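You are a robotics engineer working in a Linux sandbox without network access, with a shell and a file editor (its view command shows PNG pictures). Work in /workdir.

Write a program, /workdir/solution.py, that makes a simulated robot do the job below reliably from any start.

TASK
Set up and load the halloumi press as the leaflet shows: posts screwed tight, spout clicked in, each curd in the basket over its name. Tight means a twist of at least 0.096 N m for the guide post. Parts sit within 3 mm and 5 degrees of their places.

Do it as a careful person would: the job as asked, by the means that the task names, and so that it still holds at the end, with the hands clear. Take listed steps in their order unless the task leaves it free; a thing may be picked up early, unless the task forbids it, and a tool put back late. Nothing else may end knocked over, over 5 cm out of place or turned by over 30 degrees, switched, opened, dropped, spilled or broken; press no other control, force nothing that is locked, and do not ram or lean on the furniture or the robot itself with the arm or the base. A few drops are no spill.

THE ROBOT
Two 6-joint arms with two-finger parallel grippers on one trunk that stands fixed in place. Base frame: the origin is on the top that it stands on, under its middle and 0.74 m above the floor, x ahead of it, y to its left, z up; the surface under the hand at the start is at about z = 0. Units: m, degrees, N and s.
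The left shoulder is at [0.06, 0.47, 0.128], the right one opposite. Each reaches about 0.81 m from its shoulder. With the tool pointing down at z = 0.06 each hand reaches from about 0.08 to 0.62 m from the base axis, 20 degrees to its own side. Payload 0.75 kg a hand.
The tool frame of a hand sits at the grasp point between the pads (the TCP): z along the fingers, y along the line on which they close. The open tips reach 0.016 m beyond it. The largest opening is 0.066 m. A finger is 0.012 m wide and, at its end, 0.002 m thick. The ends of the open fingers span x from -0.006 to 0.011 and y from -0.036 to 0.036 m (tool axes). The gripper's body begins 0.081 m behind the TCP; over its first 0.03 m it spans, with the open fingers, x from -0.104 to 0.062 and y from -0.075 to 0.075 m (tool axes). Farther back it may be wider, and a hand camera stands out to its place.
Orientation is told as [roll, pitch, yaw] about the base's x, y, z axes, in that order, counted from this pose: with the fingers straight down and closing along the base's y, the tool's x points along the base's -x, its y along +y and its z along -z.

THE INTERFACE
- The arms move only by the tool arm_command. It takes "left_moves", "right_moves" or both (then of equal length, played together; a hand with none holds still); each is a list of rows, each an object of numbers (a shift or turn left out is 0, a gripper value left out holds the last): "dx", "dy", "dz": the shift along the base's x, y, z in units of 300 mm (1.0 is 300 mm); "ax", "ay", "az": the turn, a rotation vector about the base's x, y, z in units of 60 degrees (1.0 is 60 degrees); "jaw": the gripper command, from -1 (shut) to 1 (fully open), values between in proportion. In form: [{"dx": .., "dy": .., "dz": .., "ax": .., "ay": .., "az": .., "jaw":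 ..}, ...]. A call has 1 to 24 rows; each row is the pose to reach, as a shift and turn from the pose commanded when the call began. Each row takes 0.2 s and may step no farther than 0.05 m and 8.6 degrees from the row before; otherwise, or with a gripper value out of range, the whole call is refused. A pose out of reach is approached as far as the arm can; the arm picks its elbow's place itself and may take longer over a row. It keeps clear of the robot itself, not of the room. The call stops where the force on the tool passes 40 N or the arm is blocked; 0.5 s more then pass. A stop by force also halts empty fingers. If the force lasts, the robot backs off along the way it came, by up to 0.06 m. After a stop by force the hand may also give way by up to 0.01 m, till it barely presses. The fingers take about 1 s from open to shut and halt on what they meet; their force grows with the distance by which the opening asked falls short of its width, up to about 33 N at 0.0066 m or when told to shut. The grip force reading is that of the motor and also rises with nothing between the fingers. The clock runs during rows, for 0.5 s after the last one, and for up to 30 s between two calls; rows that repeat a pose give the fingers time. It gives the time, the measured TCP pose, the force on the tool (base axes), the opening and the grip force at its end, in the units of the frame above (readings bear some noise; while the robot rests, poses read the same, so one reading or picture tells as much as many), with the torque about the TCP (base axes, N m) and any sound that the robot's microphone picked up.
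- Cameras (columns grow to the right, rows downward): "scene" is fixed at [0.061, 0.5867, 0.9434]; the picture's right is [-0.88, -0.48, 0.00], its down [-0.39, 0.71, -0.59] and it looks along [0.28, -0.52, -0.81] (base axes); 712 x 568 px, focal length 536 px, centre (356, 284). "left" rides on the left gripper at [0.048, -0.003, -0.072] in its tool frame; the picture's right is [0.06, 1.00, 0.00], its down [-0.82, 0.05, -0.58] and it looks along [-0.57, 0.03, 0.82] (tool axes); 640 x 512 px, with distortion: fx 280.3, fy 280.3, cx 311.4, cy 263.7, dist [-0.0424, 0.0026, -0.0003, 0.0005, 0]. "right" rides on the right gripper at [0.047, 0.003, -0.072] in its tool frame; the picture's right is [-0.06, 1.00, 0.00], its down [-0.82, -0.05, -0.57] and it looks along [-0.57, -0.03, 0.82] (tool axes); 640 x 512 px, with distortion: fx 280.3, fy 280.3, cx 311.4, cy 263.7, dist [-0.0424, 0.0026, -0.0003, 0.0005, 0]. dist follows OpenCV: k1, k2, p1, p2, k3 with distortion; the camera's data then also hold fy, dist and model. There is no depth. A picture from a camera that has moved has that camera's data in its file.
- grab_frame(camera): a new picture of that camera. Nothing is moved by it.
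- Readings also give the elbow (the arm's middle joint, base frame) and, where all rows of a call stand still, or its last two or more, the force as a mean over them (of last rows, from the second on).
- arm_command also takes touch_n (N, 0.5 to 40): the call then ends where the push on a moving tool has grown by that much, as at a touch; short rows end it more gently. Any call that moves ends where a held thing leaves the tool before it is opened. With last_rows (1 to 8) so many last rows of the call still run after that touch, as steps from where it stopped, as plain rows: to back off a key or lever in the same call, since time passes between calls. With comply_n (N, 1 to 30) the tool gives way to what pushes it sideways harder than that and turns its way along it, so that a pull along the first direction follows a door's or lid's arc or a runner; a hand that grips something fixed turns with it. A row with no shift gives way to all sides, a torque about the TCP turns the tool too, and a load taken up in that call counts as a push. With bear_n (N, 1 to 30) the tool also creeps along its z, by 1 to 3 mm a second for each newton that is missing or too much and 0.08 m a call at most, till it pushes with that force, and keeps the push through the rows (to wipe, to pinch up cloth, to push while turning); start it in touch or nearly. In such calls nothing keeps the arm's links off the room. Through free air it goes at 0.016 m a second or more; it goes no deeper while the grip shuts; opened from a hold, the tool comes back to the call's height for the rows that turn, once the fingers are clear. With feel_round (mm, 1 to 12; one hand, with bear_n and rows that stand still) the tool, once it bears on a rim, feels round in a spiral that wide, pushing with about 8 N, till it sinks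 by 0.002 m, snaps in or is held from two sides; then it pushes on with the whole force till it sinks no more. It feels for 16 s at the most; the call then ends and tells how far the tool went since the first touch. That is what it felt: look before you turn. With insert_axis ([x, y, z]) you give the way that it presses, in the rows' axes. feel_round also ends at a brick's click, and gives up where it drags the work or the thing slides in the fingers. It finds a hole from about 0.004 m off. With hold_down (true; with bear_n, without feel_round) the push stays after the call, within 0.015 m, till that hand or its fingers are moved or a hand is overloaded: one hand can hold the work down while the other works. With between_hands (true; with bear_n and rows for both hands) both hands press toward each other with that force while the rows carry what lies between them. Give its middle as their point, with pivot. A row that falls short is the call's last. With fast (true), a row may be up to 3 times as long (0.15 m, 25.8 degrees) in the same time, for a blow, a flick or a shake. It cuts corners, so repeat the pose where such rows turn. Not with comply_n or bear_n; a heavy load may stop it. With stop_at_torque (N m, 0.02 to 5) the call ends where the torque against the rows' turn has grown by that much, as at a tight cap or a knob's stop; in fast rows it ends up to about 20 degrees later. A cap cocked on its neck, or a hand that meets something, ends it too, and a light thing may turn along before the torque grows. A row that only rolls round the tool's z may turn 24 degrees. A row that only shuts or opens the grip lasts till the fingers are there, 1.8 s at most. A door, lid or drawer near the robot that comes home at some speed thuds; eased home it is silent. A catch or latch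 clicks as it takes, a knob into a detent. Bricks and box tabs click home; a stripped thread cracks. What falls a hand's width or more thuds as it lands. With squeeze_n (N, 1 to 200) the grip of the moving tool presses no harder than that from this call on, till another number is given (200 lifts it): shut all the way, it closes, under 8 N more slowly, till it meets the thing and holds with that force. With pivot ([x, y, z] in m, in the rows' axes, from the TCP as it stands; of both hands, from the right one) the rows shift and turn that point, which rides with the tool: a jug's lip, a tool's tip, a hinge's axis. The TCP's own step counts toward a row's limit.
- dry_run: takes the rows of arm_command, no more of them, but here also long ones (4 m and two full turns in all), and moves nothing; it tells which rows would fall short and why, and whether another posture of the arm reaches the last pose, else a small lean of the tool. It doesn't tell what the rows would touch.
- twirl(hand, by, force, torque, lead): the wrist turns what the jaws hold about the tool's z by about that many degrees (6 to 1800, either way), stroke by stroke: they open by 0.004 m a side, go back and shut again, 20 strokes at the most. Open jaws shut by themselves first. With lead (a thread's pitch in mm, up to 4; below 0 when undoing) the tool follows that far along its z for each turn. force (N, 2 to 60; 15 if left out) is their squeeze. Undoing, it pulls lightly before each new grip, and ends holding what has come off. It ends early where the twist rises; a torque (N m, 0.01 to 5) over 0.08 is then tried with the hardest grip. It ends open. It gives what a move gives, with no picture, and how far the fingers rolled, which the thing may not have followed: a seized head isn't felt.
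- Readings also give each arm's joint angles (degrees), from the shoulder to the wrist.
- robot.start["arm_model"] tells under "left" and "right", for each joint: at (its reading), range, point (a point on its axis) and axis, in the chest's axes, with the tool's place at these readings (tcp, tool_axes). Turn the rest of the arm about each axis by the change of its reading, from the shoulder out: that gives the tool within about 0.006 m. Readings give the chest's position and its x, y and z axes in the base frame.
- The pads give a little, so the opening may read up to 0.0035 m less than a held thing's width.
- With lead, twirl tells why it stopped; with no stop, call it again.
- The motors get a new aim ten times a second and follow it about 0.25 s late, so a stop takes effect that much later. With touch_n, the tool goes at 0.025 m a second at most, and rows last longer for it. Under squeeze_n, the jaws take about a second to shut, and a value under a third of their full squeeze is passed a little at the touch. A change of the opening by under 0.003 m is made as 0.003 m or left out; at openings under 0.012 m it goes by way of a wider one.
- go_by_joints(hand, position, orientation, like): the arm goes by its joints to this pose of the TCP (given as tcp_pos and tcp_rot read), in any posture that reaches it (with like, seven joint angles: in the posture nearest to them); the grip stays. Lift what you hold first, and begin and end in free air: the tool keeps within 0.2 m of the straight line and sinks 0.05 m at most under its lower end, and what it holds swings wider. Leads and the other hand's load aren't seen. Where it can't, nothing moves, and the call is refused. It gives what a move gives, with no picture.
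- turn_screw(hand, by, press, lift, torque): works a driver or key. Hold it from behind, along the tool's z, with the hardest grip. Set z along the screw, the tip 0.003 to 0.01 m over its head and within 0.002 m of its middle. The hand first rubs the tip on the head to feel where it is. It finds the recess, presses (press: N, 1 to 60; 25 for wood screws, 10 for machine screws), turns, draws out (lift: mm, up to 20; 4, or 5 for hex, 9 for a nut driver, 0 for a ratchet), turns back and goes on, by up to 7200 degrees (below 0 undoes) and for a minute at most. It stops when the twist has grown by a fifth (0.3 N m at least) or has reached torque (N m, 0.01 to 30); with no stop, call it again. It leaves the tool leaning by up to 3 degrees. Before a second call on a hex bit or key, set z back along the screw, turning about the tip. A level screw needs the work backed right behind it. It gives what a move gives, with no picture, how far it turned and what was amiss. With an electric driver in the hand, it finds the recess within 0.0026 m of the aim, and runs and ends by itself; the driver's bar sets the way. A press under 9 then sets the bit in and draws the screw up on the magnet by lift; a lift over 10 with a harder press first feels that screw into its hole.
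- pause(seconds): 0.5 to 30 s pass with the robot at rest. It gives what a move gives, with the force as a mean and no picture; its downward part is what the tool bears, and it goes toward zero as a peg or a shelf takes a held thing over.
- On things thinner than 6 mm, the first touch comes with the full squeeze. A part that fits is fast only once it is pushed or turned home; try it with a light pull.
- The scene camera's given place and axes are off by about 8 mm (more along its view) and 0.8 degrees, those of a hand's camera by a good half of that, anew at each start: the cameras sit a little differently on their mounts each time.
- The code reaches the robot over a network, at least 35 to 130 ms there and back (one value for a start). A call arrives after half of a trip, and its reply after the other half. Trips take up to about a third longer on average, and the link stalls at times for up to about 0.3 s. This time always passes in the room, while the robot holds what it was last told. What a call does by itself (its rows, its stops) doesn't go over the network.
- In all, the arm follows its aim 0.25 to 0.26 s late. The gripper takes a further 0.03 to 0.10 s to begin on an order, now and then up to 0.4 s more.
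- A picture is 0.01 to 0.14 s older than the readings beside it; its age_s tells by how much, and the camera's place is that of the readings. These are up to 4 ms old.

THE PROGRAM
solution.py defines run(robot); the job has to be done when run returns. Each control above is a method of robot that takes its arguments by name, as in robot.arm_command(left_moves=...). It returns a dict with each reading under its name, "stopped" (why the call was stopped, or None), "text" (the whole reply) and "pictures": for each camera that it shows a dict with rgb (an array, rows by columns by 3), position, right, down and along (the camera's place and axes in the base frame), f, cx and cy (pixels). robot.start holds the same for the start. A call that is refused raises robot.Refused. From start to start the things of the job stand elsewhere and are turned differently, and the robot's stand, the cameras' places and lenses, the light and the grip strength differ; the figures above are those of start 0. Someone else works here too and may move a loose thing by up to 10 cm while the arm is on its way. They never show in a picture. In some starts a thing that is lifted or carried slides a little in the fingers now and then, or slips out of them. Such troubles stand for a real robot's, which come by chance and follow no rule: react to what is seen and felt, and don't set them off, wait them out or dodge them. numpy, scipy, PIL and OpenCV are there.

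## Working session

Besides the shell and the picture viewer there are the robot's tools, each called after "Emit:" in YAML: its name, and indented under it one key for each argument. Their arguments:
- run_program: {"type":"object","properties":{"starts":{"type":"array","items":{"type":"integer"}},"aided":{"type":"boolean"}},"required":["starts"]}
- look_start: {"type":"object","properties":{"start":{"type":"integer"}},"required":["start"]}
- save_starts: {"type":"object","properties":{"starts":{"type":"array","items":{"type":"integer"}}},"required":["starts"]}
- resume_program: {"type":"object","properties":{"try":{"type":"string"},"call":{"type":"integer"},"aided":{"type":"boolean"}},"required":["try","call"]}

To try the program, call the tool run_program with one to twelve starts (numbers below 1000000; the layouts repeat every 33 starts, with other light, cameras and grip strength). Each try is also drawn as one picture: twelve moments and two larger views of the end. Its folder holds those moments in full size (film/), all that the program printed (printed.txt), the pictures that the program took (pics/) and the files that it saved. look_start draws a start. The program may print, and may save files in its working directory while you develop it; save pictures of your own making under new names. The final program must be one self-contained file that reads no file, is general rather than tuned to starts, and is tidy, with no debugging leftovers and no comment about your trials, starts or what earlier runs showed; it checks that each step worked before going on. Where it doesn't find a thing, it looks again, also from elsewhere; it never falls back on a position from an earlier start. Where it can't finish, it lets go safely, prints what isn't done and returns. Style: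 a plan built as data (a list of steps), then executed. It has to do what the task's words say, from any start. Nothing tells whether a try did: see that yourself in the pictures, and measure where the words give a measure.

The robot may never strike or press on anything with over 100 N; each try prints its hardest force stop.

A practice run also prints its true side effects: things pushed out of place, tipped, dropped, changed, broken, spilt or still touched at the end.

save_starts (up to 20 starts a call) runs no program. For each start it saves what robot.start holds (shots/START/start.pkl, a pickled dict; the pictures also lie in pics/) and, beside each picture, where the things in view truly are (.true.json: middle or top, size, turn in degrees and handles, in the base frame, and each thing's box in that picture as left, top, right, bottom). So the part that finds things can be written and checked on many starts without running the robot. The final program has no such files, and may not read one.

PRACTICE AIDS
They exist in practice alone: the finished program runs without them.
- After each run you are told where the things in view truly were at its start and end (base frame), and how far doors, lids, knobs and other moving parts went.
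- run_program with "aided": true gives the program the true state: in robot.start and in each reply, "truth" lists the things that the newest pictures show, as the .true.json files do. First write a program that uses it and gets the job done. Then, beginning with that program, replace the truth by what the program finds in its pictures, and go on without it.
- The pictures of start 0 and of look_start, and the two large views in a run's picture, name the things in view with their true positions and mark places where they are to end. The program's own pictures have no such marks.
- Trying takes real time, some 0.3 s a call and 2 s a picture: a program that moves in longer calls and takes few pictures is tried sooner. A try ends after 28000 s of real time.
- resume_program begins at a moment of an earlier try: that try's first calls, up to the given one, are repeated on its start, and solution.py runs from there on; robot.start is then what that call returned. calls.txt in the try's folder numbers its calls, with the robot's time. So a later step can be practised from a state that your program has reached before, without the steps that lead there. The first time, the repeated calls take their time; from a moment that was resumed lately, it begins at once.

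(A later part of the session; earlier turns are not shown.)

```bash
cd /workdir && cat src/h_workshop.py
```

```text
# -------------------------------------------------------------------- looking

SURVEY = [(-15, 0.26, 0.28, -8, 0, 25), (-15, 0.40, 0.26, 8, -20, -20), (0, 0.47, 0.24, 10, 0, 0),
          (20, 0.46, 0.25, 8, 18, 25), (17, 0.37, 0.27, 0, 0, -60), (17, 0.24, 0.32, 0, 22, 0),
          (45, 0.25, 0.28, -12, 0, -25), (49, 0.38, 0.29, 12, -22, 15), (45, 0.52, 0.28, 24, 0, -15),
          (70, 0.47, 0.26, 10, 15, 0), (75, 0.38, 0.25, -5, 0, 60), (85, 0.27, 0.29, -5, -18, 0)]
PATCHES = np.array([(x, y, 0.03) for x in (0.15, 0.4, 0.65) for y in (-0.5, -0.25, 0, 0.25, 0.5)])
PATCH = np.array([(x, y, 0) for x in (-0.1, 0, 0.1) for y in (-0.1, 0, 0.1)])
NEARBY = dict(x=5, y=5, z=3, yaw=4)
ASKEW = dict(x=4, y=4, z=4, roll=5, pitch=5, yaw=2)
PERCHED = dict(x=7, y=7, z=7, roll=12, pitch=12, yaw=4)
FIT_DOUBT = dict(x=1.5, y=1.5, z=1.5, roll=0.5, pitch=0.5, yaw=1.5)


class Table:
    """The two arms, and what their cameras have shown of the things on the table."""

    def __init__(self, robot):
        self.arms, self.things, self.names = [Arm(robot, hand) for hand in HANDS], [], {}

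    def all_of(self, kind):
        return [thing for thing in self.things if thing.kind == kind]

    def others(self, thing):
        return [other for other in self.things if other is not thing and not other.lost]

    def loose_beside(self, thing, within):
        """The loose parts that come so near to the thing, as seen from above; the nearest first."""
        skin = cKDTree(thing.marks[:, :2])
        gaps = {other: skin.query(other.marks[:, :2])[0].min() for other in self.others(thing)
                if other.kind in HANDLING and not other.placed}
        return sorted((other for other in gaps if gaps[other] < within), key=gaps.get)

    def relief(self, without=None):
        return Relief([thing for thing in self.things if thing is not without])

    @property
    def board(self):
        return self.all_of("board")[0]

    def go(self, arm, goal):
        for path in route(arm, goal, self.relief(arm.cargo)):
            arm.follow(path)

    def park(self, arm):
        if np.abs(arm.q - stance(arm, *PARKED)).max() > 8 * DEG:
            self.go(arm, stance(arm, *PARKED))

    def travel(self, arm, goal):
        """Parks the other arm and takes this one to these joint angles."""
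        self.park(self.arms[arm is self.arms[0]])
        self.go(arm, goal)

    def look_at(self, points, count, distance, facing=UP):
        """Pictures of the points from up to so many sides."""
        views = []
        for arm, q in viewpoints(self.arms, points, self.relief(), count, distance, facing):
            with contextlib.suppress(Trouble):
                self.travel(arm, q)
                if arm.jaw < WIDEST:
                    arm.grip(WIDEST)
                views.append(arm.look())
        if not views:
            raise Trouble("no hand can get a look")
        return views

    def look_over(self, swing):
        """Pictures of the whole table from above, taken with the waists swung so many degrees inward."""
        views = []
        for arm in self.arms:
            arm.follow(np.linspace(arm.q, stance(arm, *PARKED)))
        for arm in self.arms:
            for inward, *place in SURVEY:
                arm.follow(np.linspace(arm.q, stance(arm, inward + swing, *place)))
                views.append(arm.look())
            arm.follow(np.linspace(arm.q, stance(arm, *PARKED)))
        return views

    def level(self, views):
        """Sets the arms' height by the board, whose edges tell it better than the grain of the table does."""
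        with contextlib.suppress(Trouble):
            self.move_board(self.board_shift(nearest_views(views, self.board.centre, 8), x=4, y=4, z=5))
        error = self.board.pose[2, 3] * UP
        self.move_board(pose(-error))
        for arm in self.arms:
            arm.shoulder = arm.shoulder - error
        for view in views:
            view.locate()

    def survey(self):
        """Calibrates the arms by pictures of the table and finds all the things."""
        views = []
        for swing in (0, -9):
            views += self.look_over(swing)
            if calibrate(self.arms, views) < 0.6:
                for arm in self.arms:
                    learn_table_tint(arm, [view for view in views if view.arm is arm])
                self.things = find_things(views, dict.fromkeys(SCENERY, 1), [])
                if self.all_of("board") and self.all_of("leaflet"):
                    break
        else:
            raise Defeat("the board and the leaflet can't be made out")
        self.level(views)
        self.things += find_things(views, {kind: LOOKS[kind].count for kind in HANDLING}, self.things)
        for kind in HANDLING:
            for _ in range(LOOKS[kind].count - len(self.all_of(kind))):
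                self.things.append(Thing(kind, self.board.pose, lost=True))
                self.find_again(self.things[-1])
        self.locate_board()

    def read_name_pair(self, pair, count):
        """Reads two names on the board's front by the colour of their letters."""
        patches = {y: name_patch(self.board, y) for y in pair}
        points = np.vstack([patch[::12, ::20].reshape(-1, 3) for patch in patches.values()])
        front, bodies = -self.board.pose[:3, 0], [(thing.shape, thing.pose) for thing in self.others(None)]
        views = self.look_at(points, count, 0.16, front)
        for y, patch in patches.items():
            inks = [redness_of_ink(patch, view) for view in views if view.shows(patch)[1].all()
                    and view.hidden(patch[::6, ::6].reshape(-1, 3) + front * MM, bodies).mean() < 0.15]
            if inks:
                self.names[y] = "chilli" if np.mean(inks) > 0.25 else "mint" if np.mean(inks) < -0.2 else "plain"

    def read_names(self):
        """Reads the names, and looks again at them and at the curds till the two agree."""
        curds = self.all_of("curd")
        for count in (1, 3, 5):
            for pair in (RING_Y[:2], RING_Y[2:]):
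                self.read_name_pair(pair, count)
            for curd in curds if count > 1 else ():
                curd.flavour = flavour_of(curd, self.look_at(curd.marks, count - 1, 0.16), self.others(curd))
            if sorted(self.names.values()) == sorted(curd.flavour for curd in curds):
                return
        raise Defeat("the names don't match the curds that are seen")

    def find_again(self, thing):
        """Looks for a lost thing round its last place and then all over the table, and closely at what seems to be it.
        Loose things beside it, which it may have knocked, are checked too."""
        last, best, others = replace(thing), (None, 0.5, []), self.others(thing)
        for middle in [last.centre, *PATCHES[norm(PATCHES - last.centre).argsort()]]:
            with contextlib.suppress(Trouble):
                hint, merit = find_stray(last, self.look_at(middle + PATCH, 6, 0.24), others, middle, 0.2)
                if merit > 0.35:
                    thing.pose = hint.pose
                    views = self.look_at(hint.marks, 4, 0.15 + 0.5 * hint.shape.radius)
                    fit = find_stray(thing, views, others, hint.centre, hint.shape.radius + 0.04)
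                    best = max(best, (*fit, views), key=lambda option: option[1])
            found, merit, views = best
            thing.pose = (found or last).pose
            if merit > 0.64:
                break
        if not found:
            raise Defeat(f"a {thing.kind} isn't found")
        thing.lost, thing.placed = False, last.placed and bool(norm(found.centre - last.centre) < 15 * MM)
        for other in self.loose_beside(thing, 30 * MM):
            other.lost = not self.refit(other, views, [NEARBY])

    def find_the_lost(self):
        """Looks for all lost things, and then for those that were missed beside them."""
        for thing in self.things + self.things:
            if thing.lost:
                self.find_again(thing)

    def refit(self, thing, views, plays, least=0.5):
        """Fits the thing anew within those plays, if it then has at least that merit. Tells whether it has."""
        others = self.others(thing)
        frame = dict(axes=about_z(heading(thing.pose)), pivot=thing.pose[:3, :3] @ thing.shape.centre)
        doubt, *plays = [spread_of(**play | dict(yaw=play["yaw"] * thing.turns), **frame)
                         for play in ({name: FIT_DOUBT[name] for name in plays[0]}, *plays)]
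        T, found = best_fit(thing.shape, thing.pose, views, doubt, plays, others)
        if merit_of(Thing(thing.kind, T), found, views, others) < least:
            return False
        thing.pose = T
        return True

    def built(self, without=None):
        """The board and the parts on it."""
        return [self.board] + [thing for thing in self.others(without) if thing.placed]

    def clarity(self, arm, tool):
        """How many edge samples of the board a picture from there would show, past the arm's cargo,
        that tell the board's place in the direction in which they tell it least."""
        view, shape, T = copy.copy(arm.view), Assembly(self.built()), self.board.pose
        view.stand_at(tool)
        index = view.outline(shape, T, [replace(arm.cargo, pose=tool @ arm.held)])
        slopes = unit(view.across(apply(T, shape.points[index]), shape.tangents[index] @ T[:3, :3].T)[2])
        return np.linalg.eigvalsh(slopes.T @ slopes)[0]

    def board_shift(self, views, without=None, **play):
        """How far from its known pose these pictures show the board, with the parts on it."""
        board, parts, play = self.board, self.built(without), play or dict(x=5, y=5, z=3)
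        pivot = np.mean([view.tool[:3, 3] for view in views], 0) - board.pose[:3, 3]
        loose = [thing for thing in self.others(None) if thing not in parts]
        T, found = best_fit(Assembly(parts), board.pose, views, spread_of(1.5, 1.5, 1.5, 0.1, 0.1, 0.3, pivot=pivot),
                            [spread_of(**play, pivot=pivot)], loose)
        if found < 0.45:
            raise Trouble("the board isn't where it was")
        return T @ inverse(board.pose)

    def move_board(self, shift):
        """Moves the board's pose, and those of the parts on it, by the shift. The board stays level."""
        before, moved = self.board.pose, shift @ self.board.pose
        self.board.pose = pose(moved[:3, 3], about_z(heading(moved)))
        for thing in self.things:
            if thing.placed:
                thing.pose = self.board.pose @ inverse(before) @ thing.pose

    def locate_board(self):
        """Looks at the board from end to end, for it may have been pushed; in need, from farther off."""
        views = []
        for y in (STUD_Y, -STUD_Y):
            points = np.array([(x, y * share, DECK + 5) for x in (FRONT, -FRONT) for share in (0, 0.5, 1.1)]) * MM
            views += self.look_at(apply(self.board.pose, points), 1, 0.2)
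        try:
            self.move_board(self.board_shift(views, x=20, y=20, yaw=6))
        except Trouble:
            views += self.look_at(self.board.centre + PATCH, 4, 0.3)
            for found in find_things(views, {"board": 1}, []):
                self.move_board(found.pose @ inverse(self.board.pose))
        self.move_board(self.board_shift(views, x=3, y=3, z=2, yaw=1))


# ------------------------------------------------------------------- handling

SLIDES = [dict(x=4, z=4, pitch=10), dict(x=5, y=2, z=5, roll=5, pitch=10, yaw=5), dict(x=14, z=14, pitch=30)]
COMPASS = about_z(np.array([0, 180, 60, 240, 120, 300]) * DEG)[..., 0]
DODGES = np.vstack([np.zeros((2, 3)), 1.5 * COMPASS, 3 * COMPASS]) * MM
VANTAGES = [np.r_[(50 * way + 20 * UP) * MM, 20 * DEG * axis] for way in COMPASS for axis in (0 * UP, *COMPASS)]
CLEAR_ENOUGH = 2.5
TIGHT = 0.096
MOST_TURNING = 9 * 360
HARDEST_PRESS = 50


class Hands(Table):
    """What the hands do with the things.

    While fingers are round a thing, busy holds their arm and the opening that frees it.
    While a thing is off its support, carried holds its leg and a copy of it as it stood.
    """

    def __init__(self, robot):
        super().__init__(robot)
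        self.busy, self.carried = None, None

    def fit_in_hand(self, leg, view):
        """Finds how the held thing lies in the fingers, where it may have slid."""
        arm, thing = leg.arm, leg.arm.cargo
        frame = dict(axes=arm.tool[:3, :3], pivot=apply(arm.tool, leg.grasp.pinch) - thing.pose[:3, 3])
        T, found = best_fit(thing.shape, thing.pose, [view], spread_of(1, 0.5, 1, 0.3, 0.4, 0.3, **frame),
                            [spread_of(**slide, **frame) for slide in SLIDES], self.others(thing))
        if found > 0.55:
            thing.pose = T
            arm.hold(thing)
        if not arm.holding or (leg.final and found <= 0.55):
            arm.balk(f"the {thing.kind} isn't seen in its fingers")

    def sight(self, arm, thing):
        """Checks from where the hand is that the thing is still there, and corrects its pose."""
        thing.lost = not self.refit(thing, [arm.look()], [NEARBY], 0.35 if thing.placed else 0.5)
        if thing.lost:
            raise Trouble(f"the {thing.kind} isn't where it was")
        return thing.pose

    def approach(self, arm, T, opening):
        self.travel(arm, backward(arm.shoulder, standoff(T)))
        arm.grip(opening, squeeze_n=FULL_SQUEEZE)

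    def close_on(self, arm, thing, width):
        arm.grip(0, squeeze_n=HANDLING[thing.kind].squeeze)
        thing.lost = not -3.5 * MM < arm.opening - width < 2 * MM
        if thing.lost:
            raise Trouble(f"the fingers didn't close on the {thing.kind}")

    def take(self, thing, leg):
        arm, grasp, handling = leg.arm, leg.grasp, HANDLING[thing.kind]
        self.approach(arm, thing.pose @ grasp.tool, grasp.opening)
        T = self.sight(arm, thing) @ grasp.tool
        near = nudged(T, 0.42 * twist_between(T, standoff(T)))
        self.busy = arm, grasp.opening
        arm.glide(near, 0.5)
        arm.settle(near, grasp.pinch)
        T = self.sight(arm, thing) @ grasp.tool
        arm.glide(shifted(T, 1.5 * MM * UP), 0.25)
        arm.settle(T, grasp.pinch, MM)
        self.close_on(arm, thing, grasp.hold.width * MM)
        self.carried = leg, replace(thing)
        arm.hold(thing)
        arm.held[1, 3] -= apply(arm.held @ grasp.tool, grasp.pinch)[1]
        rise = handling.gates[0] * MM + HOVER if thing.placed else LIFT
        arm.load, arm.clicked, thing.placed = handling.weight, False, False
        arm.glide(shifted(arm.tool, rise * UP), 0.3)
        self.fit_in_hand(leg, arm.look())

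    def lower(self, arm, seat, way, foot, end, arc):
        """Lowers the tool in small, well centred steps till it is so far above the seat, or is held up.
        Gives its height."""
        handling = HANDLING[arm.cargo.kind]
        height = aim = -arm.miss(seat, foot)[2]
        while height > end + 0.7 * MM:
            if aim > end and height < handling.plunge * MM:
< truncated lines 303-322 >
...go_skin)
        costs += [20 / (1 + self.clarity(arm, tool)) for tool in tools]
        self.travel(arm, q[costs.argmin()] if np.isfinite(costs.min()) else backward(arm.shoulder, hover))
        return self.board_shift([arm.look()])

    def descend(self, leg, target, gates, way):
        """Takes the held thing down through the gates to the target. Tells whether it got there."""
        arm, handling = leg.arm, HANDLING[leg.arm.cargo.kind]
        seat, foot, arc = target @ inverse(arm.held), arm.held[:3, 3], min(1.2 * DEG, 1.2 * MM / arm.cargo.shape.radius)
        for gate, end in zip(gates, [*gates[1:], 0]):
            arm.settle(shifted(seat, gate * way), foot, (0.6 if leg.final else 2) * MM, arc)
            height = self.lower(arm, seat, way, foot, end, arc)
            if height > end + (handling.slack if leg.final else 12) * MM:
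                arm.glide(shifted(seat, (gates[0] + HOVER) * way), 0.25)
                return False
        if leg.final and not handling.guided:
            arm.settle(shifted(seat, (max(height, 0) + 0.5 * MM) * way), foot, 0.7 * MM, arc)
        return True

    def bring(self, leg):
        """Carries the held thing over its target, aims by a look at both and lowers it;
        where it is held up, a little to one side."""
        arm, kind, handling = leg.arm, leg.arm.cargo.kind, HANDLING[leg.arm.cargo.kind]
        gates = np.array(handling.gates if leg.final else [6]) * MM
        way = UP + handling.slant * leg.target[:3, 0]
        hover = shifted(leg.target, (gates[0] + HOVER) * way) @ inverse(arm.held)
        unclear = leg.final and self.clarity(arm, hover) < CLEAR_ENOUGH
        shift = self.sight_from_aside(arm, hover) if unclear else pose()
        self.travel(arm, backward(arm.shoulder, hover))
        for aside in DODGES if handling.guided else DODGES[:8]:
            self.fit_in_hand(leg, arm.look())
            if leg.final and not unclear:
                shift = self.board_shift([arm.view])
            if self.descend(leg, shift @ leg.target @ pose(aside), gates, way):
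                return
        raise Trouble(f"the {kind} doesn't go down into its place")

    def click_in(self, arm, thing):
        """Presses the held thing home, and opens the fingers while they still bear on it."""
        arm.press(HARDEST_PRESS)
        if arm.clicked:
            arm.grip(self.busy[1])
        if not arm.clicked:
            raise Trouble(f"the {thing.kind} doesn't click in")

    def let_go(self):
        """Opens the fingers and draws the hand back, by the first way that is within its reach."""
        arm, opening = self.busy
        arm.load, arm.cargo, self.carried = 0.0, None, None
        arm.relax()
        arm.grip(opening)
        self.busy = None
        for shift in ((standoff(arm.tool) - arm.tool)[:3, 3], -STANDOFF * arm.tool[:3, 2], 0.4 * STANDOFF * UP):
            if arm.line(arm.tool, shifted(arm.tool, shift)) is not None:
                return arm.glide(shifted(arm.tool, shift), 0.3)

    def set_down(self, leg, origin):
        """Lifts the held thing clear and sets it down on the table: where it was taken, or else on a free spot."""
        arm, relief = leg.arm, self.relief(leg.arm.cargo)
        if not np.isfinite(relief.crowding(arm, arm.q[None], arm.opening, arm.cargo_skin)):
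            with contextlib.suppress(Trouble):
                arm.glide(shifted(arm.tool, (HANDLING[origin.kind].gates[0] * MM + HOVER) * UP), 0.25)
        home = [origin.pose] * (not origin.placed)
        ways = ways_down(leg, home, relief) + ways_down(leg, free_spots(origin, relief), relief)[:2]
        for way in ways + [replace(leg, target=spot, final=False) for spot in home]:
            with contextlib.suppress(Trouble):
                if arm.holding:
                    return self.bring(way)
        raise Trouble(f"the {origin.kind} can't be set down")

    def free_hands(self):
        """Sets down what is held and draws the hand back. What has slipped out is to be looked for under it."""
        if self.carried:
            leg, origin = self.carried
            if leg.arm.holding:
                self.set_down(leg, origin)
            else:
                thing, below = leg.arm.cargo, leg.arm.tool[:3, 3] * [1, 1, 0]
                ends = [end for end in (origin, replace(origin, pose=leg.target, placed=leg.final))
                        if norm((end.centre - below)[:2]) < 0.06]
                end = (*ends, Thing(thing.kind, shifted(LOOKS[thing.kind].rest, below)))[0]
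                thing.pose, thing.placed, thing.lost = end.pose, end.placed, True
        if self.busy:
            self.let_go()

    def make_room(self, thing):
        """Sets the nearest loose part that a hand can take on a free spot, away from the thing."""
        for other in self.loose_beside(thing, 90 * MM):
            relief = self.relief(other)
            for spot in free_spots(other, self.relief()):
                if norm(spot[:3, 3] - thing.centre) > other.shape.radius + thing.shape.radius + 0.09:
                    leg = replace(first_leg(self.arms, other, spot, relief), final=False)
                    if leg.arm:
                        self.take(other, leg)
                        self.bring(leg)
                        return self.let_go()
        raise Trouble(f"no hand can bring the {thing.kind} to its place")

    def carry_to(self, thing, goal, click):
        """Takes the thing to the goal on the board, by way of other spots where no one grasp serves."""
        for _ in range(6):
            relief = self.relief(thing)
            leg = first_leg(self.arms, thing, goal, relief)
            if leg.cost > 3 * COST_OF_A_LEG:
                leg = first_leg(self.arms, thing, goal, relief, free_spots(thing, relief))
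            if leg.arm is None:
                self.make_room(thing)
                continue
            self.take(thing, leg)
            self.bring(leg)
            if leg.final and click:
                self.click_in(leg.arm, thing)
            thing.placed = leg.final
            if leg.final:
                return
            self.let_go()
        raise Trouble(f"the {thing.kind} gets no nearer to its place")

    def rehearse(self, arm, post, stroke, stretches):
        """Makes the stroke with open fingers. Gives it so corrected that the post keeps its place
        between them, and for each stretch the twist that is no more than the joints' friction."""
        arm.settle(shifted(stroke[0], self.sight(arm, post)[:3, 3]), STROKE_PINCH)
        seen, idle = [self.sight(arm, post)[:3, 3]], []
        path = backward(arm.shoulder, shifted(stroke, seen[0]))
        for stretch in stretches:
            arm.drive(path[stretch], relax=False)
            idle.append(arm.twist)
            seen.append(self.sight(arm, post)[:3, 3])
        arm.follow(path[::-1])
        drift = np.polynomial.polynomial.polyfit([0] + [stretch[-1] for stretch in stretches], seen, 2)
        drift = np.polynomial.polynomial.polyval(np.arange(len(stroke)), drift).T
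        return shifted(stroke, drift - drift[0]), idle

    def screw(self, post):
        """Turns the post on its stud, stroke by stroke, till it keeps resisting with more than the twist asked for."""
        arm, stroke = best_stroke(self.arms, pose(post.pose[:3, 3]), self.relief(post))
        sweep, resisted = (len(stroke) - 1) * STROKE_STEP, []
        stretches = np.array_split(np.arange(1, len(stroke)), max(round(sweep / 35), 2))
        self.approach(arm, shifted(stroke[0], post.pose[:3, 3]), STROKE_OPENING)
        self.busy = arm, STROKE_OPENING
        stroke, idle = self.rehearse(arm, post, stroke, stretches)
        for _ in range(MOST_TURNING // sweep):
            before, tools = post.centre, shifted(stroke, self.sight(arm, post)[:3, 3])
            if norm((post.centre - before)[:2]) > 4 * MM:
                arm.balk("its strokes drag the board along")
            path = backward(arm.shoulder, tools)
            arm.settle(tools[0], STROKE_PINCH)
            self.close_on(arm, post, POST_WIDTH * MM)
            for stretch, friction in zip(stretches, idle):
                arm.drive(path[stretch], free=False, relax=False)
                resisted.append(arm.twist - friction > TIGHT)
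                if sum(resisted[-4:]) >= 3:
                    return
            arm.grip(STROKE_OPENING)
            arm.follow(path[::-1])
        raise Trouble("the post doesn't get tight")

    def stand_down(self):
        """Lets go of what is held and parks both arms, as far as that can be done."""
        for action in (self.free_hands, self.free_hands, *[functools.partial(self.park, arm) for arm in self.arms]):
            with contextlib.suppress(Trouble):
                action()


# ------------------------------------------------------------------- the steps

ALLOWED_SHIFT, ALLOWED_TURN = 3 * MM, 5 * DEG
SHARES = (0.65, 0.7, 0.8, 0.9, 0.95, 1, 1, 1, 1, 1)


@dataclass(frozen=True)
class Step:
    """A part, its seat and heading on the board in millimetres and degrees, how it is made fast there,
    and the steps whose parts it covers."""
    kind: str
    seat: tuple
    yaw: float = 0.0
    fastening: str = ""
    covers: tuple = ()

    def __str__(self):
        return f"the {self.kind} at {self.seat[1]:+.0f} mm along the board"

    def place(self, board):
        return board.pose @ pose(np.array(self.seat) * MM, about_z(self.yaw * DEG))


def misfit(thing, place):
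    """How far the thing is from the place, as a share of what the task allows.
    A shift down into its support is likely an error of sight, and counts for less."""
    miss = inverse(place) @ thing.pose
    shift = apply(miss, thing.shape.centre) - thing.shape.centre
    shift[2] *= 1 if shift[2] > 0 else 0.5
    return max(norm(shift) / ALLOWED_SHIFT, max(lean(miss), np.arcsin(abs(miss[1, 0])) * thing.turns) / ALLOWED_TURN)


class Workshop(Hands):
    """Does the steps and checks them."""

    def __init__(self, robot):
        super().__init__(robot)
        self.parts, self.seated = {}, set()

    def choose(self, step):
        """The part that suits the step and is the easiest to bring."""
        flavour = self.names[step.seat[1]] if step.kind == "curd" else ""
        loose = [thing for thing in self.all_of(step.kind)
                 if thing not in self.parts.values() and thing.flavour == flavour]
        goal = step.place(self.board)
        return min(loose, key=lambda thing: (first_leg(self.arms, thing, goal, self.relief(thing)).cost,
                                             abs(thing.centre[1])))

    def goal(self, step):
        """The step's place, shifted along with the part that it goes on."""
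        place = step.place(self.board)
        for below in step.covers:
            offset = self.parts[below].centre - replace(self.parts[below], pose=below.place(self.board)).centre
            place = shifted(place, HANDLING[step.kind].follows * offset * [1, 1, 0])
        return place

    def tighten(self, step):
        """Screws the post down. That may walk the board, which is looked at anew."""
        post = self.parts[step]
        try:
            self.screw(post)
        finally:
            walk, post.pose = (post.pose - step.place(self.board))[:3, 3], step.place(self.board)
            self.move_board(pose(walk * [1, 1, 0]))
        self.seated.add(step)
        self.let_go()
        self.locate_board()

    def measure(self, step, count):
        """The misfit of the step's part, against the board, in pictures from so many sides."""
        thing = self.parts[step]
        views = self.look_at(replace(thing, pose=step.place(self.board)).marks, count, 0.16)
        self.move_board(self.board_shift(views, thing))
        for view in views:
            view.stand_at(inverse(self.board_shift([view], thing)) @ view.tool)
        thing.pose = step.place(self.board)
        thing.lost = not self.refit(thing, views, [ASKEW, PERCHED])
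        return np.inf if thing.lost else misfit(thing, step.place(self.board))

    def fit(self, step, share):
        """Places and fastens the step's part unless that is done, and checks it: one that may stand
        askew to this share of what is allowed, since the parts that follow may still shift it."""
        self.find_the_lost()
        thing = self.parts[step] = self.parts.get(step) or self.choose(step)
        for below in step.covers if not thing.placed else ():
            self.complete(below, SHARES[3:])
        if not thing.placed or not (step in self.seated or step.fastening == "screw"):
            self.seated.discard(step)
            self.carry_to(thing, self.goal(step), step.fastening == "click")
            if step.fastening != "screw":
                self.seated.add(step)
            self.let_go()
        if step not in self.seated:
            self.tighten(step)
        allowed = 1 if HANDLING[step.kind].guided and step.fastening != "click" else share
        if all(self.measure(step, count) > allowed for count in (2, 4)):
            if step.fastening != "screw":
                self.seated.discard(step)
            raise Trouble(f"the {thing.kind} doesn't sit in its place")

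    def complete(self, step, shares=SHARES):
        """Does the step. After trouble it frees the hands, looks at the board anew and tries again."""
        trouble = None
        for share in shares:
            try:
                if trouble:
                    self.free_hands()
                    self.locate_board()
                return self.fit(step, share)
            except Trouble as reason:
                print(f"Trouble with {step}: {reason}.")
                trouble = reason
        raise Defeat(trouble)


# ------------------------------------------------------------------- the plan

def layer(kind, height, below=None):
    """A step for each of the board's rings, each one covering that of the layer below."""
    return [Step(kind, (0, y, height), covers=(below[i],) if below else ()) for i, y in enumerate(RING_Y)]


BEAM_SEAT = DECK + BASKET_FLOOR + CURD_HEIGHT + FOLLOWER_HEIGHT
BASKETS = layer("basket", DECK)
CURDS = layer("curd", DECK + BASKET_FLOOR, BASKETS)
FOLLOWERS = layer("follower", DECK + BASKET_FLOOR + CURD_HEIGHT, CURDS)
BEAM = Step("beam", (0, 0, BEAM_SEAT), covers=tuple(FOLLOWERS))
PLAN = [
    *[Step("post", (0, y, DECK), fastening="screw") for y in (STUD_Y, -STUD_Y)],
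    Step("cup", CUP_SEAT),
    Step("spout", CRADLE_SEAT, 180, "click"),
    *BASKETS,
    *CURDS,
    *FOLLOWERS,
    BEAM,
    *[Step("weight", (0, y, BEAM_SEAT + BEAM_TOP), covers=(BEAM,)) for y in (PEG_Y, -PEG_Y)],
]


def run(robot):
    shop, left = Workshop(robot), list(PLAN)
    try:
        shop.survey()
        shop.read_names()
        while left:
            shop.complete(left[0])
            left.pop(0)
    except (Trouble, Defeat) as reason:
        print(f"Stopped, for {reason}. Not done: {'; '.join(map(str, left))}.")
    finally:
        shop.stand_down()
```

```bash
cd /workdir && sed -n 296,326p src/h_workshop.py; echo ------; cat src/d_arm.py
```

```text
    def lower(self, arm, seat, way, foot, end, arc):
        """Lowers the tool in small, well centred steps till it is so far above the seat, or is held up.
        Gives its height."""
        handling = HANDLING[arm.cargo.kind]
        height = aim = -arm.miss(seat, foot)[2]
        while height > end + 0.7 * MM:
            if aim > end and height < handling.plunge * MM:
                aim = end - MM
                arm.glide(shifted(seat, aim * way), 0.15, free=False)
            else:
                aim = max(aim - 4 * MM, end) if aim > end else aim - 2 * MM
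                for _ in range(3 if aim > end else 1):
                    arm.inch(shifted(seat, aim * way), foot, arc, free=False)
                    if norm(arm.miss(shifted(seat, aim * way), foot)[:2]) < 0.9 * MM:
                        break
            before, height = height, -arm.miss(seat, foot)[2]
            lag = 4.5 + 0.6 * handling.weight * (height > handling.slack * MM) + 3.5 * (before - height > 0.8 * MM)
            if height - aim > lag * MM:
                break
        return height

    def sight_from_aside(self, arm, hover):
        """The board's shift, as seen from a pose near the hover that shows more of it."""
        tools = np.array([nudged(hover, twist) for twist in VANTAGES])
        q = backward(arm.shoulder, tools)
        costs = strain(q) + np.abs(q - backward(arm.shoulder, hover)).max(1) / (10 * DEG)
        costs += self.relief(arm.cargo).crowding(arm, q, arm.opening, arm.cargo_skin)
        costs += [20 / (1 + self.clarity(arm, tool)) for tool in tools]
        self.travel(arm, q[costs.argmin()] if np.isfinite(costs.min()) else backward(arm.shoulder, hover))
        return self.board_shift([arm.look()])

------
# ----------------------------------------------------------------------- arms

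WEIGHTS = 9.81 * np.array([0, 0, 0.86, 0, 0.51, 0.65])
COMPLIANCE = np.array([0, 0.17, 0.15, 0.6, 0.4, 0]) * DEG
FRICTION = np.array([0.27, 0.2, 0.25, 0.03, 0.08, 0.05]) * DEG
FRICTION_PER_SAG = 0.3
CREEP = np.array([0, 0, 0.75, 0, 0, 0])
WAKE_UP = np.array([0, 0, 0, 0, 0, 0.9]) * DEG
WIDEST = 0.066
LIGHT_PUSH = 4
ROW_SHIFT, ROW_TURN = 0.03, 6 * DEG
PATH_ROWS = 18


def camera_pose(picture):
    return pose(picture["position"], orthonormal(np.c_[picture["right"], picture["down"], picture["along"]]))


class Arm:
    """One arm, in true angles and poses. Its moves make up for the sag and friction of its joints."""

    def __init__(self, robot, hand):
        model, chest = robot.start["arm_model"][hand], np.array(robot.start["chest position"])
        self.robot, self.hand = robot, hand
        self.shoulder = self.told_shoulder = np.round(chest + model["point"][1], 3)
        self.offsets, self.load, self.jaw, self.mounts_seen = np.zeros(6), 0.0, WIDEST, []
        self.friction, self.table_tint = FRICTION, np.zeros(3, np.float32)
        self.cargo, self.held, self.view, self.shunned, self.clicked = None, None, None, [], False
        self.read(robot.start)
        self.mount = self.told_mount = inverse(self.tool) @ camera_pose(robot.start["pictures"][hand])
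        self.command = self.reading + self.sag(self.reading)

    def read(self, reply):
        axes = Rotation.from_euler("xyz", reply[self.hand + "_tcp_rot"], degrees=True).as_matrix() @ tool_axes(0)
        self.reading = backward(self.told_shoulder, pose(reply[self.hand + "_tcp_pos"], axes))
        self.opening = reply[self.hand + "_gripper_width"]
        self.reply = reply
        if self.cargo:
            self.cargo.pose = self.tool @ self.held

    def hold(self, thing):
        """From now on the thing's pose rides with the tool."""
        self.cargo, self.held = thing, inverse(self.tool) @ thing.pose

    @property
    def cargo_skin(self):
        return apply(self.held, self.cargo.shape.skin[::3]) if self.cargo else np.zeros((0, 3))

    @property
    def q(self):
        return self.reading + self.offsets

    @property
    def tool(self):
        return self.tool_at(self.q)

    def tool_at(self, q):
        return forward(self.shoulder, q)[0]

    def line(self, A, B):
        """Joint angles along the straight line from A to B, or None where it leaves the arm's reach."""
        twist = twist_between(A, B)
        count = 2 + int(max(norm(twist[:3]) / 0.008, norm(twist[3:]) / (3 * DEG)))
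        path = np.array([backward(self.shoulder, nudged(A, twist * share)) for share in np.linspace(0, 1, count)])
        return path if within_limits(path[1:], 5 * DEG) and np.abs(np.diff(path, axis=0)).max() < 30 * DEG else None

    @property
    def holding(self):
        return self.jaw == 0 and self.opening > 5 * MM

    @property
    def twist(self):
        """The torque on the tool about the upright, with the joints' friction."""
        return self.reply[self.hand + "_moment"][2]

    def sag(self, q):
        """By how much the command has to lead the joints so that they bear the arm and its load."""
        T, points, axes = forward(self.shoulder, q)
        levers = np.cross(axes[:, None], np.vstack([points, T[:3, 3]]) - points[:, None])[..., 2]
        return COMPLIANCE * (np.triu(levers) @ np.r_[WEIGHTS, self.load])

    def send(self, commands, **options):
        start, rows = forward(self.shoulder, self.command)[0], []
        jump = twist_between(start, forward(self.shoulder, commands[0])[0])
        lead_in = np.linspace(self.command, commands[0], 2 + int(norm(jump[:3]) / 0.04 + norm(jump[3:]) / (8 * DEG)))
        for command in [*lead_in[1:], *commands[1:]]:
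            twist = twist_between(start, forward(self.shoulder, command)[0]) / np.repeat([0.3, 60 * DEG], 3)
            rows.append(dict(zip(("dx", "dy", "dz", "ax", "ay", "az"), twist.tolist()), jaw=2 * self.jaw / WIDEST - 1))
        try:
            self.read(self.robot.arm_command(**{self.hand + "_moves": rows}, **options))
        except self.robot.Refused as refusal:
            raise Trouble(f"a move of the {self.hand} arm was refused: {refusal}")
        self.command = commands[-1]
        for sound in re.findall(r"\b(snap|click|pop)\b", self.reply["text"]):
            self.clicked = sound != "pop"
        if self.reply["stopped"] or "out of reach" in self.reply["text"]:
            self.command = self.reading + self.sag(self.reading)
            self.balk(self.reply["stopped"] or "out of reach")

    def balk(self, reason):
        """Gives up a move. Unless that is for a lost load, later plans shun the posture."""
        if "left the tool" in reason:
            self.jaw = self.opening
        else:
            self.shunned.append(self.q)
        raise Trouble(f"the {self.hand} arm was stopped: {reason}")

    def relax(self):
        self.send([self.reading + self.sag(self.reading)] * 2)

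    def drive(self, targets, free=True, relax=True):
        """One call through the targets. After a move through free air, the miss corrects the next commands."""
        start, targets, way, commands = self.reading, targets - self.offsets, np.zeros(6), []
        for q, step in zip(targets, np.diff([start, *targets], axis=0)):
            way, sag = np.where(np.abs(step) > 0.01 * DEG, np.sign(step), way), self.sag(q)
            commands.append(q + sag + way * (self.friction + FRICTION_PER_SAG * np.abs(sag)))
        rest = targets[-1] + sag
        self.send(commands + [commands[-1] + WAKE_UP, commands[-1] - WAKE_UP, rest + WAKE_UP, rest] * relax)
        if free:
            miss, slid = (targets[-1] - self.reading).clip(-DEG, DEG), np.abs(targets[-1] - start) > DEG
            self.command = self.command - 0.4 * np.maximum(np.abs(way), CREEP) * miss
            self.friction = np.clip(self.friction + 0.1 * slid * way * miss, 0, 3 * FRICTION)

    def follow(self, path, pace=1.0, free=True):
        """Runs along a path of joint angles, easing in and out."""
        path = np.array(path)
        tools = [self.tool_at(q) for q in path]
        twists = np.array([twist_between(a, b) for a, b in zip(tools, tools[1:])])
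        rows = np.maximum(norm(twists[:, :3]) / ROW_SHIFT, norm(twists[:, 3:]) / ROW_TURN)
        clock = np.r_[0, np.cumsum(rows / pace + 1e-6)]
        calls = int(clock[-1] / (PATH_ROWS - 3)) + 1
        span = clock[-1] / calls
        speeds = np.ones(int(span) + 1) if span < 2 else np.r_[0.3, 0.7, np.ones(int(span) - 1), 0.6, 0.25, 0.08]
        for call in range(calls):
            times = span * (call + np.cumsum(speeds) / speeds.sum())
            self.drive(np.array([np.interp(times, clock, joint) for joint in path.T]).T, free)

    def glide(self, T, pace=1.0, free=True):
        path = self.line(self.tool, T)
        if path is None:
            raise Trouble(f"the {self.hand} arm has no straight way there")
        self.follow(path, pace, free)

    def miss(self, T, tip):
        """The twist that would take the tool to T, with its shift measured at the tip, a point of the tool."""
        return twist_between(self.tool @ pose(tip), T @ pose(tip))

    def inch(self, T, tip, arc, free=True):
        """A step of a few millimetres. The wrist stands in for the sticky waist and elbow where it can."""
        tool, points, axes = forward(self.shoulder, self.q)
        weights = np.repeat([1, 0.02], 3)
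        slopes, miss = np.c_[np.cross(axes, apply(tool, tip) - points), axes], self.miss(T, tip)
        for moving in ([1, 3, 4, 5], [0, 1, 3, 4, 5], [1, 2, 3, 4, 5], [0, 1, 2, 3, 4, 5]):
            step = np.zeros(6)
            step[moving] = np.linalg.lstsq((slopes[moving] * weights).T, miss * weights, rcond=1e-3)[0]
            if norm((miss - step @ slopes)[3:]) < 0.75 * arc:
                break
        self.drive(self.q + step * [[0.6], [1]], free)

    def settle(self, T, tip, within=0.8 * MM, arc=1.2 * DEG):
        """Corrects the pose in free air till the tip is off by no more than that, or twice as much in height."""
        for attempt in range(12):
            miss, lenience = self.miss(T, tip), 1.2 ** max(attempt - 3, 0)
            off = norm(miss[:3] * [1, 1, 0.5])
            if off < within * lenience and norm(miss[3:]) < arc * lenience:
                return
            if attempt >= 3 and off > 4 * MM:
                break
            if norm(miss[:3]) > 6 * MM or norm(miss[3:]) > 3 * DEG:
                self.glide(T, 0.3)
            else:
                self.inch(T, tip, arc)
        self.relax()
        self.balk("it is held up")

    def grip(self, opening, **limit):
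        self.jaw = float(np.clip(opening, 0, WIDEST))
        self.send([self.command] * 3, **limit)

    def press(self, force):
        """Bears down where the tool stands, harder and harder till a click is heard, and eases off to a light push."""
        q, load = self.q, self.load
        try:
            for self.load in -np.arange(10, force + 1, 5):
                if not self.clicked:
                    self.drive(q[None], free=False)
            self.load = -LIGHT_PUSH
            self.send(np.linspace(self.command, self.reading + self.sag(self.reading), 8))
        finally:
            self.load = load

    def look(self):
        picture = self.robot.grab_frame(camera=self.hand)["pictures"][self.hand]
        told_tool = forward(self.told_shoulder, self.reading)[0]
        self.mounts_seen.append(inverse(told_tool) @ camera_pose(picture))
        self.view = View(self, picture, camera_pose(picture))
        return self.view
```

```bash
cd /workdir && sed -n 1,130p src/g_planning.py; cat lg.sh; cat ed.py
```

```text
# ------------------------------------------------------------------- planning

STEEP, FROM_ABOVE, FROM_AFAR, ALL_ROUND = range(-32, 33, 8), range(-32, 57, 8), range(40, 69, 4), range(-180, 180, 6)


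@dataclass
class Hold:
    """A point of a thing that the pads close on, so far from the fingertips, with the tool headed and tilted in
    one of these ways, and swayed about the thing's x. The fingers come to it open by the gap beyond its width.
    Only a hold that goes all round serves a thing that is tipped over, and only a final one puts it in its place."""
    point: tuple
    width: float
    depth: float
    yaws: tuple = (0,)
    cost: float = 0.0
    gap: float = 22.0
    sway: float = 0.0
    tilts: range = FROM_ABOVE
    final: bool = True


@dataclass
class Handling:
    """Squeeze and weight are in newtons. The gates are the heights over its place, in millimetres, at which
    the thing has to be well aimed, and it may come to rest by the slack above its place. It comes down at a slant
    along its own x, and looks alike in so many turns. Where its place doesn't guide it, the hand has to centre it.
    Its goal follows the part below it by a share of that one's offset. From the height of its plunge it goes down
    in one stroke, since small steps would shake what it rides on."""
    holds: list
    squeeze: float
    weight: float
    gates: tuple
    slack: float = 2.5
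    slant: float = 0.0
    symmetry: int = 48
    guided: bool = True
    follows: float = 0.0
    plunge: float = 0.0


ANY_YAW = tuple(range(0, 360, 15))
FULL_SQUEEZE = 200
HANDLING = {
    "post": Handling([Hold((0, 0, 45), 18, 7, tilts=ALL_ROUND), Hold((0, 0, 75), 18, 7, cost=0.5, tilts=ALL_ROUND),
                      *[Hold((0, 0, z), 18, 5, cost=3, gap=12, tilts=ALL_ROUND, final=z < 100) for z in (32, 65, 100)]],
                     FULL_SQUEEZE, 1.0, (14,), 8),
    "cup": Handling([Hold((0, 0, 41), 50, 12)], 10, 0.6, (10,)),
    "spout": Handling([Hold((12, 0, 13), 23.6, 5, (0, 180), tilts=STEEP),
                       *[Hold((12, 0, 13), 23.6, 5, (0, 180), 3, 11, sway, final=False)
                         for sway in (0, -10, 10, -20, 20)]],
                      FULL_SQUEEZE, 0.2, (24.5, 9.5), 3.1, 0.11, 1),
    "basket": Handling([Hold((0, 0, 32), 56, 12)], 12, 0.2, (9,), guided=False),
    "curd": Handling([Hold((0, 0, 42.5), 48, 5)], 4, 0.7, (38,), guided=False, follows=0.5),
    "follower": Handling([Hold((0, 0, 23), 17.5, 9)], 20, 0.15, (5,), guided=False, follows=0.5),
    "beam": Handling([*[Hold((0, y, 12), 36, 7, (90, 270), abs(y) / 30) for y in (-40, -20, 0, 20, 40)],
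                      *[Hold((0, y, 38), 12, 14, ANY_YAW, 3) for y in (-PEG_Y, PEG_Y)]],
                     FULL_SQUEEZE, 1.2, (53,), 4.5, symmetry=2),
    "weight": Handling([Hold((0, 0, 22), 50, 12)], FULL_SQUEEZE, 4.0, (44,), 3, follows=1, plunge=33),
}
righting = functools.partial(Hold, tilts=ALL_ROUND, final=False)
RIGHTING_HOLDS = {
    "post": [],
    "cup": [righting((0, 0, 22), 49.5, 10)],
    "spout": [righting((14, 0, 8), 23.6, 4, (0, 180)),
              *[righting((16, y, 8), 16, 4, (0, 180), sway=90) for y in (-10, 10)]],
    "basket": [righting((0, 0, 18), 54, 10)],
    "curd": [righting((0, 0, 23), 46, 10)],
    "follower": [righting((0, 0, 24), 17.5, 5, gap=38, final=True), righting((0, 0, 4), 47, 8, final=True)],
    "beam": [righting((0, y, 32), 12, 10, (0, 180)) for y in (-PEG_Y, PEG_Y)],
    "weight": [righting((0, 0, 15), 50, 10)],
}
FINGERTIP = np.array([2.5, 0, 16.5]) * MM
LIFT, HOVER, STANDOFF, CRUISING_HEIGHT = 25 * MM, 10 * MM, 58 * MM, 62 * MM
EASY_LOW = np.array([-100, -70, 62, -70, 40, -135]) * DEG
EASY_HIGH = np.array([100, 55, 150, 70, 105, 135]) * DEG
MARGINS = (2, 5, 10, 18, 30)
FINGER_CROWDING = np.array([np.inf, 5, 1, 0.3, 0.1, 0])
BODY_CROWDING = np.array([np.inf, np.inf, 4, 1.2, 0.3, 0])
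FOREARM = np.array([(0, 0, -45), (35, 0, -25), (-35, 0, -25), (0, 35, -25), (0, -35, -25)]) * MM
NO_CARGO = np.zeros((0, 3))
PARKED = (-15, 0.25, 0.3, 0, 0, 0)
WAYS_OUT = np.array([(0, 0, 40), (30, 0, 15), (-30, 0, 15), (0, 30, 15), (0, -30, 15)]) * MM
RISES = np.outer([50, 90, 130, 170, 230], UP) * MM
LANES = np.array([(-x, 0, z) for x in (100, 190) for z in (0, 40, 80)]) * MM
EASY_RADIUS, SCATTER = 0.45, 55 * MM
COST_OF_A_LEG = 4
STROKE_STEP, STROKE_OPENING, STROKE_PINCH = 5, 38 * MM, np.array([0, 0, 7]) * MM


def stance(arm, inward, radius, height, tilt, sway, roll):
    """Joint angles of a pose that is given round the arm's own base, alike for both arms."""
    side = SIDE[arm.hand]
    outward = about_z(-side * inward * DEG)
    axes = outward @ about_x(side * sway * DEG) @ tool_axes(0, tilt * DEG) @ about_z(side * roll * DEG)
    return backward(arm.shoulder, pose(arm.shoulder * [1, 1, 0] + outward @ [radius, 0, height], axes))


def strain(q):
    """0 for an easy posture, more toward the joints' limits, and endless beyond them."""
    share = np.maximum((EASY_LOW - q) / (EASY_LOW - JOINT_LOW), (q - EASY_HIGH) / (JOINT_HIGH - EASY_HIGH)).clip(0)
    return np.where(share < 1, 3 * share ** 2, np.inf).sum(-1)


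def standoff(T):
    return shifted(T, STANDOFF * unit(UP - T[..., :3, 2]))


def hand_points(opening):
    """The skin of the fingers and that of the rest of the gripper, in the tool's axes."""
    fingers = np.vstack([shape.skin + [0, side * opening / 2, 0] for side, shape in FINGERS.items()])
    blade = fingers[:, 2] > -40 * MM
    return fingers[blade], np.vstack([fingers[~blade][::3], GRIPPER_BODY.skin])


class Relief:
    """Height maps of all that stands on the table, each widened by one of the margins."""
    CORNER, SIZE = np.array([-0.15, -1.0]), np.array([1050, 2000])

    def __init__(self, things):
        self.board = next(thing.pose for thing in things if thing.kind == "board")
        skin = np.vstack([FIXTURES.skin, *[apply(thing.pose, thing.shape.skin) for thing in things]])
        heights = np.zeros(self.SIZE, np.int16)
        np.maximum.at(heights.reshape(-1), self.cells(skin), np.rint(skin[:, 2] / MM).astype(np.int16))
        heights[int((TABLE_TOP[1, 0] - self.CORNER[0]) / MM):] = 2000
        self.layers = []
        for margin, step in zip(MARGINS, np.diff([0, *MARGINS])):
            heights = cv2.dilate(heights, cv2.getStructuringElement(cv2.MORPH_ELLIPSE, (2 * step + 1,) * 2))
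            self.layers.append(heights.reshape(-1) + margin // 2)
lg () 
{ 
    awk -v a=$2 -v b=$3 '{n=substr($1,2)+0; if(n>=a&&n<=b)print}' runs/$1/log.txt | awk '{$1=$1};1' | cut -c1-230
}
def sub(p,a,b):
    p='/workdir/src/'+[f for f in __import__('os').listdir('/workdir/src') if f.startswith(p)][0] if len(p)==1 else p
    s=open(p).read(); assert s.count(a)==1,(p,a,s.count(a)); open(p,'w').write(s.replace(a,b))
def between(p,a,b,new):
    p='/workdir/src/'+[f for f in __import__('os').listdir('/workdir/src') if f.startswith(p)][0] if len(p)==1 else p
    s=open(p).read(); assert s.count(a)==1,(p,a,s.count(a)); i=s.index(a); j=s.index(b,i); open(p,'w').write(s[:i]+new+s[j:])
```

```bash
cd /workdir && . ./lg.sh; grep -n -i "beam" runs/040_start219/log.txt | cut -c1-200 | head -30; cat t_rat.py; cat x_e4.py | head -120
```

```text
398:[918]     find_again beam found 0.72 moved [-0.2  1.9 -2.8 -0.  -0.  -0.1]
785:[1798]     find_again beam found 0.77 moved [ 1.  -3.6  1.7 -0.   0.   0.2]
964:[2128] === STEP 16 beam
990:[2174] beam  [218.8 -53.7  26.4] right tilt 32/32 pinch [  0. -66.  38.] cost 8.6 -> [495.6 -38.7 163.5] final
991:[2180]     sight beam found 0.96 moved [-1.2  4.1 -0.4 -0.  -0.   0. ]
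994:[2183]     sight beam found 0.98 moved [-0.3  0.1  0.6 -0.  -0.  -0. ]
998:[2188]     fit_in_hand beam found 0.96 moved [ 0.4  0.2  0.4  0.1 -0.2 -0.1]
1000:[2193]     fit_in_hand beam found 0.99 moved [-0.1  0.2  0.3 -0.  -0.   0. ]
1005:[2222]     fit_in_hand beam found 0.99 moved [ 4.4  0.1  4.  -0.4  1.5 -0.6]
1013:[2260]     measure beam found 0.92 moved [-1.7 -0.2  0.6 -0.3 -0.3  0. ]
1015:[2260]     PLACE beam [-1.7 -0.4  0.6 -0.3 -0.3  0. ] misfit 0.61 board [495.  -38.2] -4.75
1021:[2271]     measure beam found 0.93 moved [-1.6 -0.1  0.9 -0.2 -0.3 -0. ]
1023:[2271]     PLACE beam [-1.6 -0.2  0.9 -0.2 -0.3 -0. ] misfit 0.63 board [495.  -38.7] -4.64
1049:[2319]     measure beam found 0.94 moved [-1.5 -0.   0.8 -0.4 -0.4 -0. ]
1051:[2319]     PLACE beam [-1.5 -0.1  0.8 -0.3 -0.4 -0. ] misfit 0.56 board [495.1 -39. ] -4.51
# true follower offsets from their places before the beam, after it and at the end; calls of the beam in contact
import pickle,glob,sys,numpy as np,os,re
R=np.array([99,33,-33,-99.])
def load(f):
    f=open(f,'rb')
    while True:
        try: yield pickle.load(f)
        except EOFError: return
ALL=[]
for d in sorted(sum([glob.glob(a) for a in sys.argv[1:]],[])):
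    if not os.path.exists(d+'/truth.pkl'): continue
    L=[r for r in load(d+'/truth.pkl') if r[1] is not None and r[1]>=16]
    if not L or max(r[1] for r in L)<18: continue
    g=lambda T,k,z:[np.array(t['centre'])*1e3 for t in T if k in t['name'] and abs(t['centre'][2]*1e3-z)<2.5]
    def frame(rows):
        b=[t for r in rows for t in r[2] if 'board' in t['name']]; h=np.radians(np.mean([t['yaw'] for t in b])+90)
        c=np.mean([t['centre'][:2] for t in b],0)*1e3
        M=np.array([[np.cos(h),-np.sin(h)],[np.sin(h),np.cos(h)]]); o=c+M@[39.75,0]
        P=np.array([M.T@(p[:2]-o) for r in rows for p in g(r[2],'basket',103)+g(r[2],'curd',111)]); 
        k=np.abs(P[:,1:]-R).argmin(1); m=np.array([P[k==i].mean(0) for i in range(4) if (k==i).any()])
        h-=np.clip(np.polyfit(m[:,1],m[:,0],1)[0],-.0087,.0087)
        M=np.array([[np.cos(h),-np.sin(h)],[np.sin(h),np.cos(h)]]); return M,c+M@[39.75,0]
    def offs(rows):
        M,o=frame(rows); P=np.array([M.T@(p[:2]-o) for r in rows for p in g(r[2],'follower',148)]); k=np.abs(P[:,1:]-R).argmin(1)
        return np.array([P[k==i].mean(0)-[0,R[i]] if (k==i).any() else [np.nan]*2 for i in range(4)])
    touch=[r[0] for r in L if r[1]==16 and any('beam' in t['name'] and .188<t['centre'][2]<.1915 for t in r[2])]
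    log=open(d+'/log.txt').read()
    if '=== STEP 16' not in log or not touch: continue
    s=log[log.index('=== STEP 16'):log.index('=== STEP 17')]
    low=re.findall(r'\[(\d+)\] +lower to 0: (\S+)',s); n=int(low[-1][0])
    A=offs([r for r in L if r[0]<touch[0]]); B=offs([r for r in L if r[1]==16 and r[0]>n+2]); C=offs([r for r in L if r[0]>L[-1][0]-12])
    nn=lambda X:np.linalg.norm(X,axis=1)
    ALL.append([np.nanmax(nn(X)) for X in (A,B,C,B-A,C-B)])
    print(d[5:],'max off before %.1f after %.1f end %.1f | moved by beam %.1f by weights %.1f'%tuple(ALL[-1]),'| contact calls',sum(t<=n for t in touch),'ends',[x[1] for x in low],'pinch',re.findall(r'beam .*tilt (\S+) pinch (\[.*?\])',s)[-1])
print('mean',np.mean(ALL,0).round(2),'max',np.max(ALL,0).round(1),len(ALL))
# dev: full runs in which the harness itself drops things on the way (starts 200..299)
import random,builtins
def print(*a,**k):
    if not str(a[0]).startswith('Trouble with'): builtins.print(*a,**k)
RND=random.Random(START); NOW=[None]; FINAL=[False]
DROPS=[RND.choice([0,1]),8,9,10,11,RND.choice([0,1,2,4,5,6,7]),RND.choice([0,1,12,13,14,15,16,17,18])]*(200<=START<300)
_go=Table.go
def go(s,arm,goal):
    if not(arm.cargo and NOW[0] in DROPS and (s.carried[0].final or RND.random()<.3)): return _go(s,arm,goal)
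    DROPS.remove(NOW[0]); P=np.vstack(route(arm,goal,s.relief(arm.cargo))); d=np.r_[0,np.cumsum(norm(np.diff(arm.tool_at(P)[:,:3,3],axis=0)))]
    arm.follow(P[:max(3,int(np.searchsorted(d,d[-1]*RND.uniform(.15,1))))])
    say('DROP',arm.cargo.kind,np.round(arm.cargo.centre*1e3),'lean %.0f'%(lean(arm.cargo.pose)/DEG)); arm.grip(WIDEST)
    raise Trouble('dropped')
Table.go=go
_stray=find_stray
def find_stray(t,views,known,middle,reach):
    f,m=_stray(t,views,known,middle,reach); say('    stray',t.kind,'reach %.2f merit %.2f'%(reach,m),f.centre*1e3,'lean %.0f'%(lean(f.pose)/DEG))
    for v in nearest_views(views,f.centre,1): overlay(v,[(f.shape,f.pose)],'%04d_%s_stray_%d'%(ROBOT.n,t.kind,v.call),known)
    dump([v.arm for v in views],views,'stray_%04d.pkl'%ROBOT.n,thing=dict(t.__dict__),known=[dict(k.__dict__) for k in known],middle=middle,reach=reach)
    return f,m
class Logged:
    def __init__(s,r): s.__dict__.update(r=r,start=r.start,Refused=r.Refused)
    def __getattr__(s,k):
        f=getattr(s.r,k)
        def g(*a,**kw):
            out=f(*a,**kw)
            if out.get('truth'):
                with open('truth.pkl','ab') as o: pickle.dump((ROBOT.n,NOW[0],out['truth']),o)
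            return out
        return g
def fit(s,step,tol):
    try: _fit(s,step,tol)
    except Trouble as e: say('TROUBLE step',PLAN.index(step),e); raise
Workshop.fit=fit
def run(robot):
    shop=fresh(Logged(robot)); shop.survey(); shop.read_names(); say(shop.names,[(t.flavour,t.lost) for t in shop.all_of('curd')])
    failed=set()
    try:
        for i in range(len(PLAN)):
            if set(PLAN[i].covers)&failed or (i>=16 and failed&set(PLAN[:2])): failed.add(PLAN[i]); continue
            NOW[0]=i; say('=== STEP',i,PLAN[i].kind); save(shop)
            try: shop.complete(PLAN[i])
            except (Trouble,Defeat) as e:
                shout('GIVEN UP',i,e); failed.add(PLAN[i]); shop.stand_down()
                if any(t.lost for t in shop.things) or shop.carried: return
        NOW[0]=19; save(shop); shout('cup, spout at end: %.2f %.2f'%(shop.measure(PLAN[2],3),shop.measure(PLAN[3],3))); shout('DONE' if not failed else 'END')
    finally: shop.stand_down()
```

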